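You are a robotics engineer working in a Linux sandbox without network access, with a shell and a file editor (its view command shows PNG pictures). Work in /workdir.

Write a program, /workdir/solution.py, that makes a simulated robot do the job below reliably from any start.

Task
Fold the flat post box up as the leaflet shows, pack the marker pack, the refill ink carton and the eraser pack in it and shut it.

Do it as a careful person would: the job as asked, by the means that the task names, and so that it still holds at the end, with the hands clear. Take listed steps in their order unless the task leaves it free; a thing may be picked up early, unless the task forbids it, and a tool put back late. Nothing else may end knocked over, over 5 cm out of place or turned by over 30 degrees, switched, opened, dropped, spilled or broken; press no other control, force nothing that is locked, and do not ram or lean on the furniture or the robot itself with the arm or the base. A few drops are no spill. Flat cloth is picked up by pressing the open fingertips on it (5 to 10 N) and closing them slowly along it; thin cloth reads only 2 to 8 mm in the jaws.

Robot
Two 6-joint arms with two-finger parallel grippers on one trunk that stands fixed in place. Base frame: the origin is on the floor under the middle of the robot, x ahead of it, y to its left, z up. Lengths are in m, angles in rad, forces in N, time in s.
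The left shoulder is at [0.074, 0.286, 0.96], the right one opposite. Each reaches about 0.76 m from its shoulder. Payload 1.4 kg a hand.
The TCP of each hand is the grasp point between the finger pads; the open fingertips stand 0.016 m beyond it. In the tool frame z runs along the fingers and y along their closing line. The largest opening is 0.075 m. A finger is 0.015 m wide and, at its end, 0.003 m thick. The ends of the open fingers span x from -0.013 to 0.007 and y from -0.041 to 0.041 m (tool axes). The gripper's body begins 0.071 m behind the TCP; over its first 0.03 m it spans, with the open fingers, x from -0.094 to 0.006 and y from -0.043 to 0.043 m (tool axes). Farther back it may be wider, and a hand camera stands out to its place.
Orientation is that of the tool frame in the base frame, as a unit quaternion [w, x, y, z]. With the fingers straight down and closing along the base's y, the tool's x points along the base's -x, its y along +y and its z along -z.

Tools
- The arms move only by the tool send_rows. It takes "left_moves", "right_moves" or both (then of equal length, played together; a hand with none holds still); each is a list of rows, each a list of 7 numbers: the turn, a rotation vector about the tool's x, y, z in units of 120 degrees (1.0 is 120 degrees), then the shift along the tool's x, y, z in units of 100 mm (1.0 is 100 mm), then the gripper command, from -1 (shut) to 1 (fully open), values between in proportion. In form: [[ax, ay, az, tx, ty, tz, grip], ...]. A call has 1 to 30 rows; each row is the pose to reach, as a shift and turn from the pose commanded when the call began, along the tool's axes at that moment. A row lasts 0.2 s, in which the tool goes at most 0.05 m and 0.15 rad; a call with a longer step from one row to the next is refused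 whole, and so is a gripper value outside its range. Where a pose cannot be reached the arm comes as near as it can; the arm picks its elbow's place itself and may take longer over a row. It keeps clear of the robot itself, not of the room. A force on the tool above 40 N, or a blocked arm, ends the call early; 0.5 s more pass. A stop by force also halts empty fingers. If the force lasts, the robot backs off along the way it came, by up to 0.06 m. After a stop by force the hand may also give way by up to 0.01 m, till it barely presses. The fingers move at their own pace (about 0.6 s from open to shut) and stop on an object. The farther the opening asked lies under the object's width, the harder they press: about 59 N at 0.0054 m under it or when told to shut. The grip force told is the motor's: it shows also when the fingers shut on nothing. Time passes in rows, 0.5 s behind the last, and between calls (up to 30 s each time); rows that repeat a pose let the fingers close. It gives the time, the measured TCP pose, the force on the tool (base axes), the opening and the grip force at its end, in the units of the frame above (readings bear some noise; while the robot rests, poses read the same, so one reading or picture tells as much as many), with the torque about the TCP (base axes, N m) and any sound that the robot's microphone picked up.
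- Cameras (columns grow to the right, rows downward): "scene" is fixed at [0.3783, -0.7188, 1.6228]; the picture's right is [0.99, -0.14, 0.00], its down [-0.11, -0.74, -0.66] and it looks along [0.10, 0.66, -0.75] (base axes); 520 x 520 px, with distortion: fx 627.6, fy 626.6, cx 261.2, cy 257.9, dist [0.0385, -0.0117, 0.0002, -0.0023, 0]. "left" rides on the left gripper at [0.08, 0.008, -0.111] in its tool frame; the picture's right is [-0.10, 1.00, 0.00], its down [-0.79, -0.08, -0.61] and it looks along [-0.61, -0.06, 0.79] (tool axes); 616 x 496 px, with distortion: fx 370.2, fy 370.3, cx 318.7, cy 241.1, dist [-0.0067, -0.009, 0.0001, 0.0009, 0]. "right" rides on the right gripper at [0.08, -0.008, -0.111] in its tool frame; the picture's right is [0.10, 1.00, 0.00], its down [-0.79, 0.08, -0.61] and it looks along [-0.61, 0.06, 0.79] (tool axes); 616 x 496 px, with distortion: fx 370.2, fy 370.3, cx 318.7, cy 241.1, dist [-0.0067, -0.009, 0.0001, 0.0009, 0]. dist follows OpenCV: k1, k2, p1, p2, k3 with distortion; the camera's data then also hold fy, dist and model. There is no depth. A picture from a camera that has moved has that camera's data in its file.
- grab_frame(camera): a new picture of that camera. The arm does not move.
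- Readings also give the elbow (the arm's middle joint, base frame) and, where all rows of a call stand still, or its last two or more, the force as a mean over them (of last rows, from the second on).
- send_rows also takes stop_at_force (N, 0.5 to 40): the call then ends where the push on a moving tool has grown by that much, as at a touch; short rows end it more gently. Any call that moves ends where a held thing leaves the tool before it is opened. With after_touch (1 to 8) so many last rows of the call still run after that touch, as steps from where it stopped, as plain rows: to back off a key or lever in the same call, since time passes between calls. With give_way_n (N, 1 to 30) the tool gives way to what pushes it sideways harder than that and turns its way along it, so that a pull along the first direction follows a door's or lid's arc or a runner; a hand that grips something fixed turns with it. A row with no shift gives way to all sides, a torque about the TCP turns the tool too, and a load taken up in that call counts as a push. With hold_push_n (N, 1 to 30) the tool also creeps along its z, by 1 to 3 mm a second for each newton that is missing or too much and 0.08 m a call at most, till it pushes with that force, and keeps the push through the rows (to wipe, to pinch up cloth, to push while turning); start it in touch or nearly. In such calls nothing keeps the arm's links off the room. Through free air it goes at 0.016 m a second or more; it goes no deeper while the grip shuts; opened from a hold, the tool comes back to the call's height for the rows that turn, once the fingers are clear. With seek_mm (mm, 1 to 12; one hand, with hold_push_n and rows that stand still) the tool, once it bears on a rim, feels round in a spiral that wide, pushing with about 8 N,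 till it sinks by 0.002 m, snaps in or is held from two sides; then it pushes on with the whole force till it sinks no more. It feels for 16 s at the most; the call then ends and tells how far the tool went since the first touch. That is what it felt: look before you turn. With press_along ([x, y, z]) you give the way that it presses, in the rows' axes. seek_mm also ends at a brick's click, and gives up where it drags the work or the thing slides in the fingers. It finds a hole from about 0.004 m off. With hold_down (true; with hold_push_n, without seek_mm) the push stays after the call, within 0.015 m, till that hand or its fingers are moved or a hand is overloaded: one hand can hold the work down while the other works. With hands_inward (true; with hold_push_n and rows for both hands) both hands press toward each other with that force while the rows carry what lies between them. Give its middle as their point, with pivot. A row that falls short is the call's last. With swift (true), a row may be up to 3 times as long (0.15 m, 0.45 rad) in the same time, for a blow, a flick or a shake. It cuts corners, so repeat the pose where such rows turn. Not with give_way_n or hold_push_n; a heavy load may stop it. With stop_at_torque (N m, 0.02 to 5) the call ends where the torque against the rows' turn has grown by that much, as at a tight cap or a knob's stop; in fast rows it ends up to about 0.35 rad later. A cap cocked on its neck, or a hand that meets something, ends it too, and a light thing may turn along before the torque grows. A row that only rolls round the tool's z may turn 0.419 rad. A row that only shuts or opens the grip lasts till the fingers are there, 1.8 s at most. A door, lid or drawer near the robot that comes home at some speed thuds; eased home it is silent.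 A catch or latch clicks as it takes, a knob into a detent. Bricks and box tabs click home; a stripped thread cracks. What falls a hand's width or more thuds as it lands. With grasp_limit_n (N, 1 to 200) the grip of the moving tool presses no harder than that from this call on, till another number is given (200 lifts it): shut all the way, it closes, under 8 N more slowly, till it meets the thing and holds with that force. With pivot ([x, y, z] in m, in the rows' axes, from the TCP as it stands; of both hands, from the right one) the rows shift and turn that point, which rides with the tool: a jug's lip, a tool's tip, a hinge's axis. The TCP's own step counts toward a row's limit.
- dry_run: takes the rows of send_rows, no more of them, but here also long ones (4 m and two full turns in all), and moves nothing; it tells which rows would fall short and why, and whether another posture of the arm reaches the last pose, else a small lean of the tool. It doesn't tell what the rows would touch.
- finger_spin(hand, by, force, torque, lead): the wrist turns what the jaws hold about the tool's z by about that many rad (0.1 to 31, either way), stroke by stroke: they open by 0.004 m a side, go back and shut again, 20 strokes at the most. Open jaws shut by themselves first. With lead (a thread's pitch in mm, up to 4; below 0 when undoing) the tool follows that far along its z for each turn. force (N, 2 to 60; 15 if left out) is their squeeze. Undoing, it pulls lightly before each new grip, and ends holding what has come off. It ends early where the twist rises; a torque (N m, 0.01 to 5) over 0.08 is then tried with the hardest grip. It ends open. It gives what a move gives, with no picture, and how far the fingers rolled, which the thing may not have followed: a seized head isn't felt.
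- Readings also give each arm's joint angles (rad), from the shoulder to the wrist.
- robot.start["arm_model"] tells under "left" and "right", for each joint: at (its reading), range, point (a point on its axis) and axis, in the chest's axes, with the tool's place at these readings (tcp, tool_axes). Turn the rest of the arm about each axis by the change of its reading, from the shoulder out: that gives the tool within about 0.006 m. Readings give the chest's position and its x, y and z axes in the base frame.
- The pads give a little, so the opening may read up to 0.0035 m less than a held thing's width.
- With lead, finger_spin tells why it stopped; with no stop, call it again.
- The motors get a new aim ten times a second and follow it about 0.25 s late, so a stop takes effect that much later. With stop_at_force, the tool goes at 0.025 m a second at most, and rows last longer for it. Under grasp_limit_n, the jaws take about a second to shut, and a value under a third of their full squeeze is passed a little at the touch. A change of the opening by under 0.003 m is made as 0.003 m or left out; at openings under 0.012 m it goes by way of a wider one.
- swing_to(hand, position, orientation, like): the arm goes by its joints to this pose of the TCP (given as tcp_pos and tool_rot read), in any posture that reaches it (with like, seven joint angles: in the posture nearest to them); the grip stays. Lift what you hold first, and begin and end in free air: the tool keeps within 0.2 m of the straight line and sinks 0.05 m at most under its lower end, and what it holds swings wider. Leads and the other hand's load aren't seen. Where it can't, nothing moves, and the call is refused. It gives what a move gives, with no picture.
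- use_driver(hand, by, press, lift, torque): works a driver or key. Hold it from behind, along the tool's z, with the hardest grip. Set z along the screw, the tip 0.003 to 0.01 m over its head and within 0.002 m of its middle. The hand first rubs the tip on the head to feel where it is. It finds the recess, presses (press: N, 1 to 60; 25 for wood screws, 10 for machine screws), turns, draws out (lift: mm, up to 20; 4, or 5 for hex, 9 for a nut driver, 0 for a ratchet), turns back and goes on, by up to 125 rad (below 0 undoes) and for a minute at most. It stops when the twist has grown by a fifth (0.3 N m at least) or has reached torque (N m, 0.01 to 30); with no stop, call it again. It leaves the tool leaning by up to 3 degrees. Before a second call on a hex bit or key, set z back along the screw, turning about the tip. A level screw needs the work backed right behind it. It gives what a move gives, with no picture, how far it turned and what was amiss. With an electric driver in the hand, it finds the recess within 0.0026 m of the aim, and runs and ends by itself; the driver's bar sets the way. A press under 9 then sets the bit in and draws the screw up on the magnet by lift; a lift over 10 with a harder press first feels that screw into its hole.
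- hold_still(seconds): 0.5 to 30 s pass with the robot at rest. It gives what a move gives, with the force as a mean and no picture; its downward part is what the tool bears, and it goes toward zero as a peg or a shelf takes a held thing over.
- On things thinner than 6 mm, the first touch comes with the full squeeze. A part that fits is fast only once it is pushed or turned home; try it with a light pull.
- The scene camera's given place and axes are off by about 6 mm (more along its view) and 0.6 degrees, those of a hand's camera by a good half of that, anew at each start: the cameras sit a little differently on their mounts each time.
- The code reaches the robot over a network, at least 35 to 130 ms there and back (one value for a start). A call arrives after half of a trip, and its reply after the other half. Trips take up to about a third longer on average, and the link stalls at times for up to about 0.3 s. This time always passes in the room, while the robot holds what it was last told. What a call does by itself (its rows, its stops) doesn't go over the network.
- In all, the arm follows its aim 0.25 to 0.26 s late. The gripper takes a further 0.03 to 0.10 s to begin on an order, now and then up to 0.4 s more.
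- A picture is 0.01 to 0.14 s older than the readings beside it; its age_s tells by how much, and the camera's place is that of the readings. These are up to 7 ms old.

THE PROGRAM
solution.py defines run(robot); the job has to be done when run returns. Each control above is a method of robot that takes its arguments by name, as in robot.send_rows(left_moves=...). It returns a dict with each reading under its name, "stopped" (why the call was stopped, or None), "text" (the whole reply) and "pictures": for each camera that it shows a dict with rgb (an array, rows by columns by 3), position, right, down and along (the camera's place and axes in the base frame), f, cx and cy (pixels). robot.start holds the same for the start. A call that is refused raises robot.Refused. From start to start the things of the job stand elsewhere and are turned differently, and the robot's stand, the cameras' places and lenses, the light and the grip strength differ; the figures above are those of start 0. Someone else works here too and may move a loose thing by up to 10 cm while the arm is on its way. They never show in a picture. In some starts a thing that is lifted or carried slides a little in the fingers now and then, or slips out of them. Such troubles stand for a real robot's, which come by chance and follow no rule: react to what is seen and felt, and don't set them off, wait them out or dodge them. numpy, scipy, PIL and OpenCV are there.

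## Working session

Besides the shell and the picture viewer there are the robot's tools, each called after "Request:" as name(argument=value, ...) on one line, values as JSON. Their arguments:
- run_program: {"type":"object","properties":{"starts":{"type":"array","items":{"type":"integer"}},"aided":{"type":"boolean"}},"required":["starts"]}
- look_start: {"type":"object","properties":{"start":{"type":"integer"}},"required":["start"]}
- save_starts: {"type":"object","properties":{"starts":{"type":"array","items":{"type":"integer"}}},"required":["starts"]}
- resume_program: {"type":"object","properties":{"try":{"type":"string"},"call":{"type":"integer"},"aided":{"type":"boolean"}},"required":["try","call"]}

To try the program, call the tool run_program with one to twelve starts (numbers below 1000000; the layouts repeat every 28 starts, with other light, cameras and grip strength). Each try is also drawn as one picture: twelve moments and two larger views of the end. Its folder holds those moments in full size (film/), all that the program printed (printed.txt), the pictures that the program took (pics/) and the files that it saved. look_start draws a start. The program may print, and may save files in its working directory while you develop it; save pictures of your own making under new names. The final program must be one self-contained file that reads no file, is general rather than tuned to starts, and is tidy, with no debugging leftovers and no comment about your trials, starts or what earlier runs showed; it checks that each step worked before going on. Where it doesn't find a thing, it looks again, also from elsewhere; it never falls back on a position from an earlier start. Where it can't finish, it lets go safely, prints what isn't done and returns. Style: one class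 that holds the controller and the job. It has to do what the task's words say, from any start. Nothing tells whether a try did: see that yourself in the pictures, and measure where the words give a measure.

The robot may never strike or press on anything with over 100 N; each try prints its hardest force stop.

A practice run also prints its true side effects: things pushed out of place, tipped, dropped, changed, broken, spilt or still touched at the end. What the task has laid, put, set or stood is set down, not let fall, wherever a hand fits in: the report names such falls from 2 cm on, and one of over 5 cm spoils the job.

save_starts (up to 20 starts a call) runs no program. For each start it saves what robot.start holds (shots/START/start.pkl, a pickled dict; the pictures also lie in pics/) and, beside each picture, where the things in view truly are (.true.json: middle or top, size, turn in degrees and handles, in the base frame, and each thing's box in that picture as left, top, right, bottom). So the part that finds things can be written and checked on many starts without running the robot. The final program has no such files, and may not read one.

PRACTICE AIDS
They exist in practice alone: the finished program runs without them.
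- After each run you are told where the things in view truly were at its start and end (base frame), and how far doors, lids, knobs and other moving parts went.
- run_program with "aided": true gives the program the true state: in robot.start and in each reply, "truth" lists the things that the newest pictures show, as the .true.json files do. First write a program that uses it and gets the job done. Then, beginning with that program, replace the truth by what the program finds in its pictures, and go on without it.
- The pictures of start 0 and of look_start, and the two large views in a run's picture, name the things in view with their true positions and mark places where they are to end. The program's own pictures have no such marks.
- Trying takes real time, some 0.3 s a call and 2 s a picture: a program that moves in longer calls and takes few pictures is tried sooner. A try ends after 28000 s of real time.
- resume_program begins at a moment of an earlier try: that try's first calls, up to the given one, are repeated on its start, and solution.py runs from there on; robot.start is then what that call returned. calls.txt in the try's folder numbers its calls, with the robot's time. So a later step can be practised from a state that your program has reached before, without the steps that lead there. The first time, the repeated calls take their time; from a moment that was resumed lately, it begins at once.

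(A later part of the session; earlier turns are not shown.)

Request:
run_program(starts=[24,12,13,14,15,16], aided=true)

```text
start 24: the program ran to its end; ended at 1475 s after 645 calls; force stops 0; side effects: none; picture: runs/098_start24/film.png
truly, at the start (base frame, m): flat post box middle [0.499, 0.283, 0.741], turned 41.0 degrees; marker pack middle [0.576, -0.173, 0.758], turned 163.0 degrees; flat post box inside top [0.498, 0.284, 0.743], turned 41.0 degrees; refill ink carton middle [0.622, -0.098, 0.76], turned 156.0 degrees; eraser pack middle [0.619, -0.013, 0.757], turned 168.0 degrees; flat post box left back ear middle [0.356, 0.271, 0.741], turned to 0.0 degrees (shut 90.0, open 0.0); flat post box left lid wing middle [0.31, 0.342, 0.741], turned to 0.0 degrees (shut 90.0, open 0.0); flat post box left side middle [0.412, 0.207, 0.741], turned to 0.0 degrees (shut 90.0, open 0.0); flat post box back wall middle [0.443, 0.347, 0.741], turned to -0.0 degrees (shut 90.0, open 0.0); flat post box lid middle [0.39, 0.408, 0.741], turned to -0.0 degrees (shut 90.0, open 0.0); flat post box left front ear middle [0.469, 0.141, 0.741], turned to -0.0 degrees (shut 90.0, open 0.0); flat post box lid flap middle [0.34, 0.466, 0.741], turned to 0.0 degrees (shut 90.0, open 0.0); flat post box front wall middle [0.556, 0.218, 0.741], turned to -0.0 degrees (shut 90.0, open 0.0); flat post box wall top middle [0.574, 0.197, 0.741], turned to -0.0 degrees (shut 90.0, open 0.0); flat post box right lid wing middle [0.467, 0.479, 0.741], turned to 0.0 degrees (shut 90.0, open 0.0); flat post box right back ear middle [0.531, 0.423, 0.741], turned to 0.0 degrees (shut 90.0, open 0.0)
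truly, at the end (base frame, m): flat post box middle [0.435, 0.136, 0.741], turned 162.0 degrees; flat post box inside top [0.434, 0.134, 0.743], turned 162.0 degrees; flat post box right front ear middle [0.393, 0.21, 0.766], turned to 89.6 degrees (shut 90.0, open 0.0); flat post box wall top middle [0.452, 0.192, 0.79], turned to 79.5 degrees (shut 90.0, open 0.0); flat post box right side middle [0.347, 0.163, 0.766], turned to 89.9 degrees (shut 90.0, open 0.0); flat post box right lid wing middle [0.351, 0.157, 0.769], turned to 94.3 degrees (shut 90.0, open 0.0); flat post box front wall middle [0.453, 0.195, 0.766], turned to 89.5 degrees (shut 90.0, open 0.0); flat post box inner wall middle [0.451, 0.188, 0.767], turned to 99.5 degrees (shut 90.0, open 0.0); flat post box lid flap middle [0.45, 0.184, 0.763], turned to 83.9 degrees (shut 90.0, open 0.0)
truly, parts that move: flat post box left back ear turns from 90 (shut) to 0 (open) degrees: 0 at the start, -27.3 to 160.9 on the way, 89.4 at the end; flat post box left lid wing turns from 90 (shut) to 0 (open) degrees: 0 at the start, 0 to 172 on the way, 92.4 at the end; flat post box left side turns from 90 (shut) to 0 (open) degrees: 0 at the start, 0 to 146 on the way, 89.8 at the end; flat post box back wall turns from 90 (shut) to 0 (open) degrees: -0 at the start, -2 to 90.5 on the way, 87.6 at the end; flat post box lid turns from 90 (shut) to 0 (open) degrees: -0 at the start, -0.5 to 95.8 on the way, 95.7 at the end; flat post box left front ear turns from 90 (shut) to 0 (open) degrees: -0 at the start, -27.4 to 152.7 on the way, 89.6 at the end; flat post box lid flap turns from 90 (shut) to 0 (open) degrees: 0 at the start, 0 to 112.9 on the way, 83.9 at the end; flat post box front wall turns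 from 90 (shut) to 0 (open) degrees: -0 at the start, -2.1 to 91 on the way, 89.5 at the end

start 12: the program ran to its end; ended at 1254 s after 548 calls; force stops 0; side effects: none; picture: runs/098_start12/film.png
truly, at the start (base frame, m): flat post box middle [0.438, 0.07, 0.741], turned -74.0 degrees; marker pack middle [0.457, -0.34, 0.758], turned 178.0 degrees; flat post box inside top [0.439, 0.071, 0.743], turned -74.0 degrees; refill ink carton middle [0.482, -0.256, 0.76], turned 171.0 degrees; eraser pack middle [0.457, -0.175, 0.757], turned -177.0 degrees; flat post box inner wall middle [0.303, 0.033, 0.741], turned to -0.0 degrees (shut 90.0, open 0.0); flat post box wall top middle [0.328, 0.04, 0.741], turned to -0.0 degrees (shut 90.0, open 0.0); flat post box front wall middle [0.355, 0.047, 0.741], turned to -0.0 degrees (shut 90.0, open 0.0); flat post box left front ear middle [0.322, 0.158, 0.741], turned to -0.0 degrees (shut 90.0, open 0.0); flat post box right front ear middle [0.384, -0.065, 0.741], turned to -0.0 degrees (shut 90.0, open 0.0); flat post box left side middle [0.407, 0.182, 0.741], turned to 0.0 degrees (shut 90.0, open 0.0); goods work board middle [0.462, -0.255, 0.744], turned 176.0 degrees; flat post box right side middle [0.468, -0.041, 0.741], turned to 0.0 degrees (shut 90.0, open 0.0); flat post box back wall middle [0.52, 0.093, 0.741], turned to -0.0 degrees (shut 90.0, open 0.0); flat post box left back ear middle [0.489, 0.204, 0.741], turned to 0.0 degrees (shut 90.0, open 0.0); flat post box right back ear middle [0.551, -0.018, 0.741], turned to 0.0 degrees (shut 90.0, open 0.0)
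truly, at the end (base frame, m): goods work board middle [0.462, -0.255, 0.744], turned 176.0 degrees
truly, parts that move: flat post box inner wall turns from 90 (shut) to 0 (open) degrees: -0 at the start, -0 to 110.4 on the way, 96.4 at the end; flat post box wall top turns from 90 (shut) to 0 (open) degrees: -0 at the start, -0.1 to 98.3 on the way, 82.7 at the end; flat post box front wall turns from 90 (shut) to 0 (open) degrees: -0 at the start, -1.8 to 90.6 on the way, 89.4 at the end; flat post box left front ear turns from 90 (shut) to 0 (open) degrees: -0 at the start, -75.5 to 161.6 on the way, 89.6 at the end; flat post box right front ear turns from 90 (shut) to 0 (open) degrees: -0 at the start, -74.8 to 152.6 on the way, 89.6 at the end; flat post box left side turns from 90 (shut) to 0 (open) degrees: 0 at the start, 0 to 160 on the way, 91.3 at the end; flat post box right side turns from 90 (shut) to 0 (open) degrees: 0 at the start, 0 to 159.8 on the way, 89.9 at the end; flat post box back wall turns from 90 (shut) to 0 (open) degrees: -0 at the start, -2.7 to 90.6 on the way, 87.6 at the end

start 13: the program ran to its end; ended at 1393 s after 596 calls; force stops 0; side effects: none; picture: runs/098_start13/film.png
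truly, at the start (base frame, m): flat post box middle [0.387, 0.05, 0.741], turned -99.0 degrees; marker pack middle [0.403, -0.199, 0.758], turned 42.0 degrees; flat post box inside top [0.389, 0.05, 0.743], turned -99.0 degrees; refill ink carton middle [0.442, -0.276, 0.76], turned 35.0 degrees; eraser pack middle [0.517, -0.318, 0.757], turned 47.0 degrees; flat post box wall top middle [0.276, 0.069, 0.741], turned to -0.0 degrees (shut 90.0, open 0.0); flat post box inner wall middle [0.249, 0.073, 0.741], turned to -0.0 degrees (shut 90.0, open 0.0); flat post box front wall middle [0.303, 0.065, 0.741], turned to -0.0 degrees (shut 90.0, open 0.0); flat post box right front ear middle [0.282, -0.049, 0.741], turned to -0.0 degrees (shut 90.0, open 0.0); flat post box left front ear middle [0.32, 0.179, 0.741], turned to -0.0 degrees (shut 90.0, open 0.0); flat post box right side middle [0.368, -0.064, 0.741], turned to 0.0 degrees (shut 90.0, open 0.0); flat post box left side middle [0.406, 0.164, 0.741], turned to 0.0 degrees (shut 90.0, open 0.0); flat post box back wall middle [0.472, 0.036, 0.741], turned to -0.0 degrees (shut 90.0, open 0.0); flat post box right back ear middle [0.452, -0.078, 0.741], turned to 0.0 degrees (shut 90.0, open 0.0); flat post box left back ear middle [0.49, 0.15, 0.741], turned to 0.0 degrees (shut 90.0, open 0.0); flat post box lid middle [0.551, 0.023, 0.741], turned to -0.0 degrees (shut 90.0, open 0.0)
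truly, at the end (base frame, m): flat post box middle [0.379, -0.024, 0.741], turned -6.0 degrees; goods work board middle [0.458, -0.263, 0.744], turned 40.0 degrees
truly, parts that move: flat post box wall top turns from 90 (shut) to 0 (open) degrees: -0 at the start, -0.1 to 97.5 on the way, 80.7 at the end; flat post box inner wall turns from 90 (shut) to 0 (open) degrees: -0 at the start, -0 to 110.6 on the way, 98.3 at the end; flat post box front wall turns from 90 (shut) to 0 (open) degrees: -0 at the start, -2.8 to 90.6 on the way, 89.5 at the end; flat post box right front ear turns from 90 (shut) to 0 (open) degrees: -0 at the start, -74.4 to 161.8 on the way, 90.1 at the end; flat post box left front ear turns from 90 (shut) to 0 (open) degrees: -0 at the start, -75.1 to 154.8 on the way, 89.6 at the end; flat post box right side turns from 90 (shut) to 0 (open) degrees: 0 at the start, 0 to 159.7 on the way, 90.9 at the end; flat post box left side turns from 90 (shut) to 0 (open) degrees: 0 at the start, 0 to 159.9 on the way, 90.3 at the end; flat post box back wall turns from 90 (shut) to 0 (open) degrees: -0 at the start, -2.4 to 90.6 on the way, 87.6 at the end

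start 14: the program ran to its end; ended at 37 s after 13 calls; force stops 0; side effects: none; picture: runs/098_start14/film.png
truly, at the start (base frame, m): flat post box middle [0.337, 0.191, 0.741], turned -59.0 degrees; marker pack middle [0.34, -0.036, 0.758], turned 30.0 degrees; flat post box inside top [0.338, 0.192, 0.743], turned -59.0 degrees; refill ink carton middle [0.362, -0.12, 0.76], turned 23.0 degrees; eraser pack middle [0.427, -0.177, 0.757], turned 35.0 degrees; goods work board middle [0.38, -0.111, 0.744], turned 28.0 degrees; flat post box front wall middle [0.263, 0.147, 0.741], turned to -0.0 degrees (shut 90.0, open 0.0); flat post box wall top middle [0.239, 0.133, 0.741], turned to -0.0 degrees (shut 90.0, open 0.0); flat post box right front ear middle [0.321, 0.047, 0.741], turned to -0.0 degrees (shut 90.0, open 0.0); flat post box inner wall middle [0.216, 0.12, 0.741], turned to -0.0 degrees (shut 90.0, open 0.0); flat post box right side middle [0.396, 0.092, 0.741], turned to 0.0 degrees (shut 90.0, open 0.0); flat post box back wall middle [0.41, 0.235, 0.741], turned to -0.0 degrees (shut 90.0, open 0.0); flat post box left front ear middle [0.202, 0.246, 0.741], turned to -0.0 degrees (shut 90.0, open 0.0); flat post box left side middle [0.277, 0.291, 0.741], turned to 0.0 degrees (shut 90.0, open 0.0); flat post box right back ear middle [0.469, 0.136, 0.741], turned to 0.0 degrees (shut 90.0, open 0.0); flat post box left back ear middle [0.351, 0.334, 0.741], turned to 0.0 degrees (shut 90.0, open 0.0)
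truly, at the end (base frame, m): flat post box middle [0.337, 0.191, 0.741], turned -59.0 degrees; marker pack middle [0.34, -0.036, 0.758], turned 30.0 degrees; flat post box inside top [0.338, 0.192, 0.743], turned -59.0 degrees; refill ink carton middle [0.362, -0.12, 0.76], turned 23.0 degrees; eraser pack middle [0.427, -0.177, 0.757], turned 35.0 degrees; flat post box left back ear middle [0.351, 0.334, 0.741], turned to 0.0 degrees (shut 90.0, open 0.0); flat post box left lid wing middle [0.428, 0.368, 0.741], turned to 0.0 degrees (shut 90.0, open 0.0); flat post box left front ear middle [0.202, 0.246, 0.741], turned to -0.0 degrees (shut 90.0, open 0.0); flat post box back wall middle [0.41, 0.235, 0.741], turned to -0.0 degrees (shut 90.0, open 0.0); flat post box lid middle [0.479, 0.276, 0.741], turned to -0.0 degrees (shut 90.0, open 0.0); flat post box lid flap middle [0.545, 0.315, 0.741], turned to 0.0 degrees (shut 90.0, open 0.0); flat post box front wall middle [0.263, 0.147, 0.741], turned to -0.0 degrees (shut 90.0, open 0.0)
truly, parts that move: flat post box front wall turns from 90 (shut) to 0 (open) degrees: -0 at the start, -0 to -0 on the way, -0 at the end; flat post box wall top turns from 90 (shut) to 0 (open) degrees: -0 at the start, -0 to -0 on the way, -0 at the end; flat post box right front ear turns from 90 (shut) to 0 (open) degrees: -0 at the start, -0 to -0 on the way, -0 at the end; flat post box inner wall turns from 90 (shut) to 0 (open) degrees: -0 at the start, -0 to -0 on the way, -0 at the end; flat post box right side turns from 90 (shut) to 0 (open) degrees: 0 at the start, 0 to 0 on the way, 0 at the end; flat post box back wall turns from 90 (shut) to 0 (open) degrees: -0 at the start, -0 to -0 on the way, -0 at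 the end; flat post box left front ear turns from 90 (shut) to 0 (open) degrees: -0 at the start, -0 to -0 on the way, -0 at the end; flat post box left side turns from 90 (shut) to 0 (open) degrees: 0 at the start, 0 to 0 on the way, 0 at the end

start 15: the program ran to its end; ended at 2004 s after 789 calls; force stops 0; side effects: goods board was pushed out of place; picture: runs/098_start15/film.png
truly, at the start (base frame, m): flat post box middle [0.28, 0.124, 0.741], turned -96.0 degrees; marker pack middle [0.427, -0.238, 0.758], turned -178.0 degrees; flat post box inside top [0.281, 0.124, 0.743], turned -96.0 degrees; refill ink carton middle [0.447, -0.153, 0.76], turned 175.0 degrees; eraser pack middle [0.417, -0.073, 0.757], turned -173.0 degrees; flat post box back wall middle [0.365, 0.115, 0.741], turned to -0.0 degrees (shut 90.0, open 0.0); flat post box right back ear middle [0.352, 0.0, 0.741], turned to 0.0 degrees (shut 90.0, open 0.0); flat post box right side middle [0.268, 0.009, 0.741], turned to 0.0 degrees (shut 90.0, open 0.0); flat post box lid middle [0.445, 0.107, 0.741], turned to -0.0 degrees (shut 90.0, open 0.0); flat post box right lid wing middle [0.437, 0.002, 0.741], turned to 0.0 degrees (shut 90.0, open 0.0); flat post box front wall middle [0.194, 0.133, 0.741], turned to -0.0 degrees (shut 90.0, open 0.0); flat post box left back ear middle [0.377, 0.23, 0.741], turned to 0.0 degrees (shut 90.0, open 0.0); flat post box right front ear middle [0.181, 0.018, 0.741], turned to -0.0 degrees (shut 90.0, open 0.0); flat post box left side middle [0.292, 0.239, 0.741], turned to 0.0 degrees (shut 90.0, open 0.0); flat post box wall top middle [0.167, 0.136, 0.741], turned to -0.0 degrees (shut 90.0, open 0.0);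 flat post box left lid wing middle [0.459, 0.21, 0.741], turned to 0.0 degrees (shut 90.0, open 0.0)
truly, at the end (base frame, m): goods work board middle [0.445, -0.264, 0.744], turned 180.0 degrees
truly, parts that move: flat post box back wall turns from 90 (shut) to 0 (open) degrees: -0 at the start, -2.2 to 90.5 on the way, 86.7 at the end; flat post box right back ear turns from 90 (shut) to 0 (open) degrees: 0 at the start, -76.5 to 158.2 on the way, 90.4 at the end; flat post box right side turns from 90 (shut) to 0 (open) degrees: 0 at the start, 0 to 160.3 on the way, 91.2 at the end; flat post box lid turns from 90 (shut) to 0 (open) degrees: -0 at the start, -0 to 89.1 on the way, 85.5 at the end; flat post box right lid wing turns from 90 (shut) to 0 (open) degrees: 0 at the start, 0 to 172 on the way, 92.3 at the end; flat post box front wall turns from 90 (shut) to 0 (open) degrees: -0 at the start, -0.9 to 90.6 on the way, 89.4 at the end; flat post box left back ear turns from 90 (shut) to 0 (open) degrees: 0 at the start, -77.6 to 161.3 on the way, 89.4 at the end; flat post box right front ear turns from 90 (shut) to 0 (open) degrees: -0 at the start, -76.5 to 161.5 on the way, 89.6 at the end

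start 16: the program ran to its end; ended at 1541 s after 643 calls; force stops 0; side effects: goods board was pushed out of place; picture: runs/098_start16/film.png
truly, at the start (base frame, m): flat post box middle [0.43, 0.135, 0.741], turned -73.0 degrees; marker pack middle [0.504, -0.255, 0.758], turned 151.0 degrees; flat post box inside top [0.431, 0.135, 0.743], turned -73.0 degrees; refill ink carton middle [0.565, -0.192, 0.76], turned 144.0 degrees; eraser pack middle [0.58, -0.108, 0.757], turned 156.0 degrees; flat post box inner wall middle [0.295, 0.095, 0.741], turned to -0.0 degrees (shut 90.0, open 0.0); flat post box wall top middle [0.321, 0.103, 0.741], turned to -0.0 degrees (shut 90.0, open 0.0); flat post box front wall middle [0.347, 0.11, 0.741], turned to -0.0 degrees (shut 90.0, open 0.0); flat post box right front ear middle [0.379, -0.001, 0.741], turned to -0.0 degrees (shut 90.0, open 0.0); flat post box left front ear middle [0.313, 0.221, 0.741], turned to -0.0 degrees (shut 90.0, open 0.0); flat post box right side middle [0.463, 0.024, 0.741], turned to 0.0 degrees (shut 90.0, open 0.0); flat post box left side middle [0.397, 0.246, 0.741], turned to 0.0 degrees (shut 90.0, open 0.0); flat post box back wall middle [0.512, 0.159, 0.741], turned to -0.0 degrees (shut 90.0, open 0.0); flat post box right back ear middle [0.544, 0.048, 0.741], turned to 0.0 degrees (shut 90.0, open 0.0); flat post box left back ear middle [0.478, 0.27, 0.741], turned to 0.0 degrees (shut 90.0, open 0.0); flat post box lid middle [0.589, 0.182, 0.741], turned to -0.0 degrees (shut 90.0, open 0.0)
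truly, at the end (base frame, m): flat post box middle [0.581, -0.076, 0.741], turned 36.0 degrees; marker pack middle [0.57, -0.067, 0.752], turned -153.0 degrees; flat post box inside top [0.58, -0.075, 0.743], turned 36.0 degrees; refill ink carton middle [0.56, -0.113, 0.754], turned -149.0 degrees; eraser pack middle [0.627, -0.083, 0.751], turned -149.0 degrees
truly, parts that move: flat post box inner wall turns from 90 (shut) to 0 (open) degrees: -0 at the start, -2.8 to 110.6 on the way, 89.3 at the end; flat post box wall top turns from 90 (shut) to 0 (open) degrees: -0 at the start, -0.1 to 97.8 on the way, 89.9 at the end; flat post box front wall turns from 90 (shut) to 0 (open) degrees: -0 at the start, -0.9 to 90.7 on the way, 89.4 at the end; flat post box right front ear turns from 90 (shut) to 0 (open) degrees: -0 at the start, -73 to 156.2 on the way, 89.6 at the end; flat post box left front ear turns from 90 (shut) to 0 (open) degrees: -0 at the start, -76.6 to 161.9 on the way, 89.6 at the end; flat post box right side turns from 90 (shut) to 0 (open) degrees: 0 at the start, 0 to 159.3 on the way, 90.5 at the end; flat post box left side turns from 90 (shut) to 0 (open) degrees: 0 at the start, 0 to 160.3 on the way, 90 at the end; flat post box back wall turns from 90 (shut) to 0 (open) degrees: -0 at the start, -9 to 8.9 on the way, 0.6 at the end
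```

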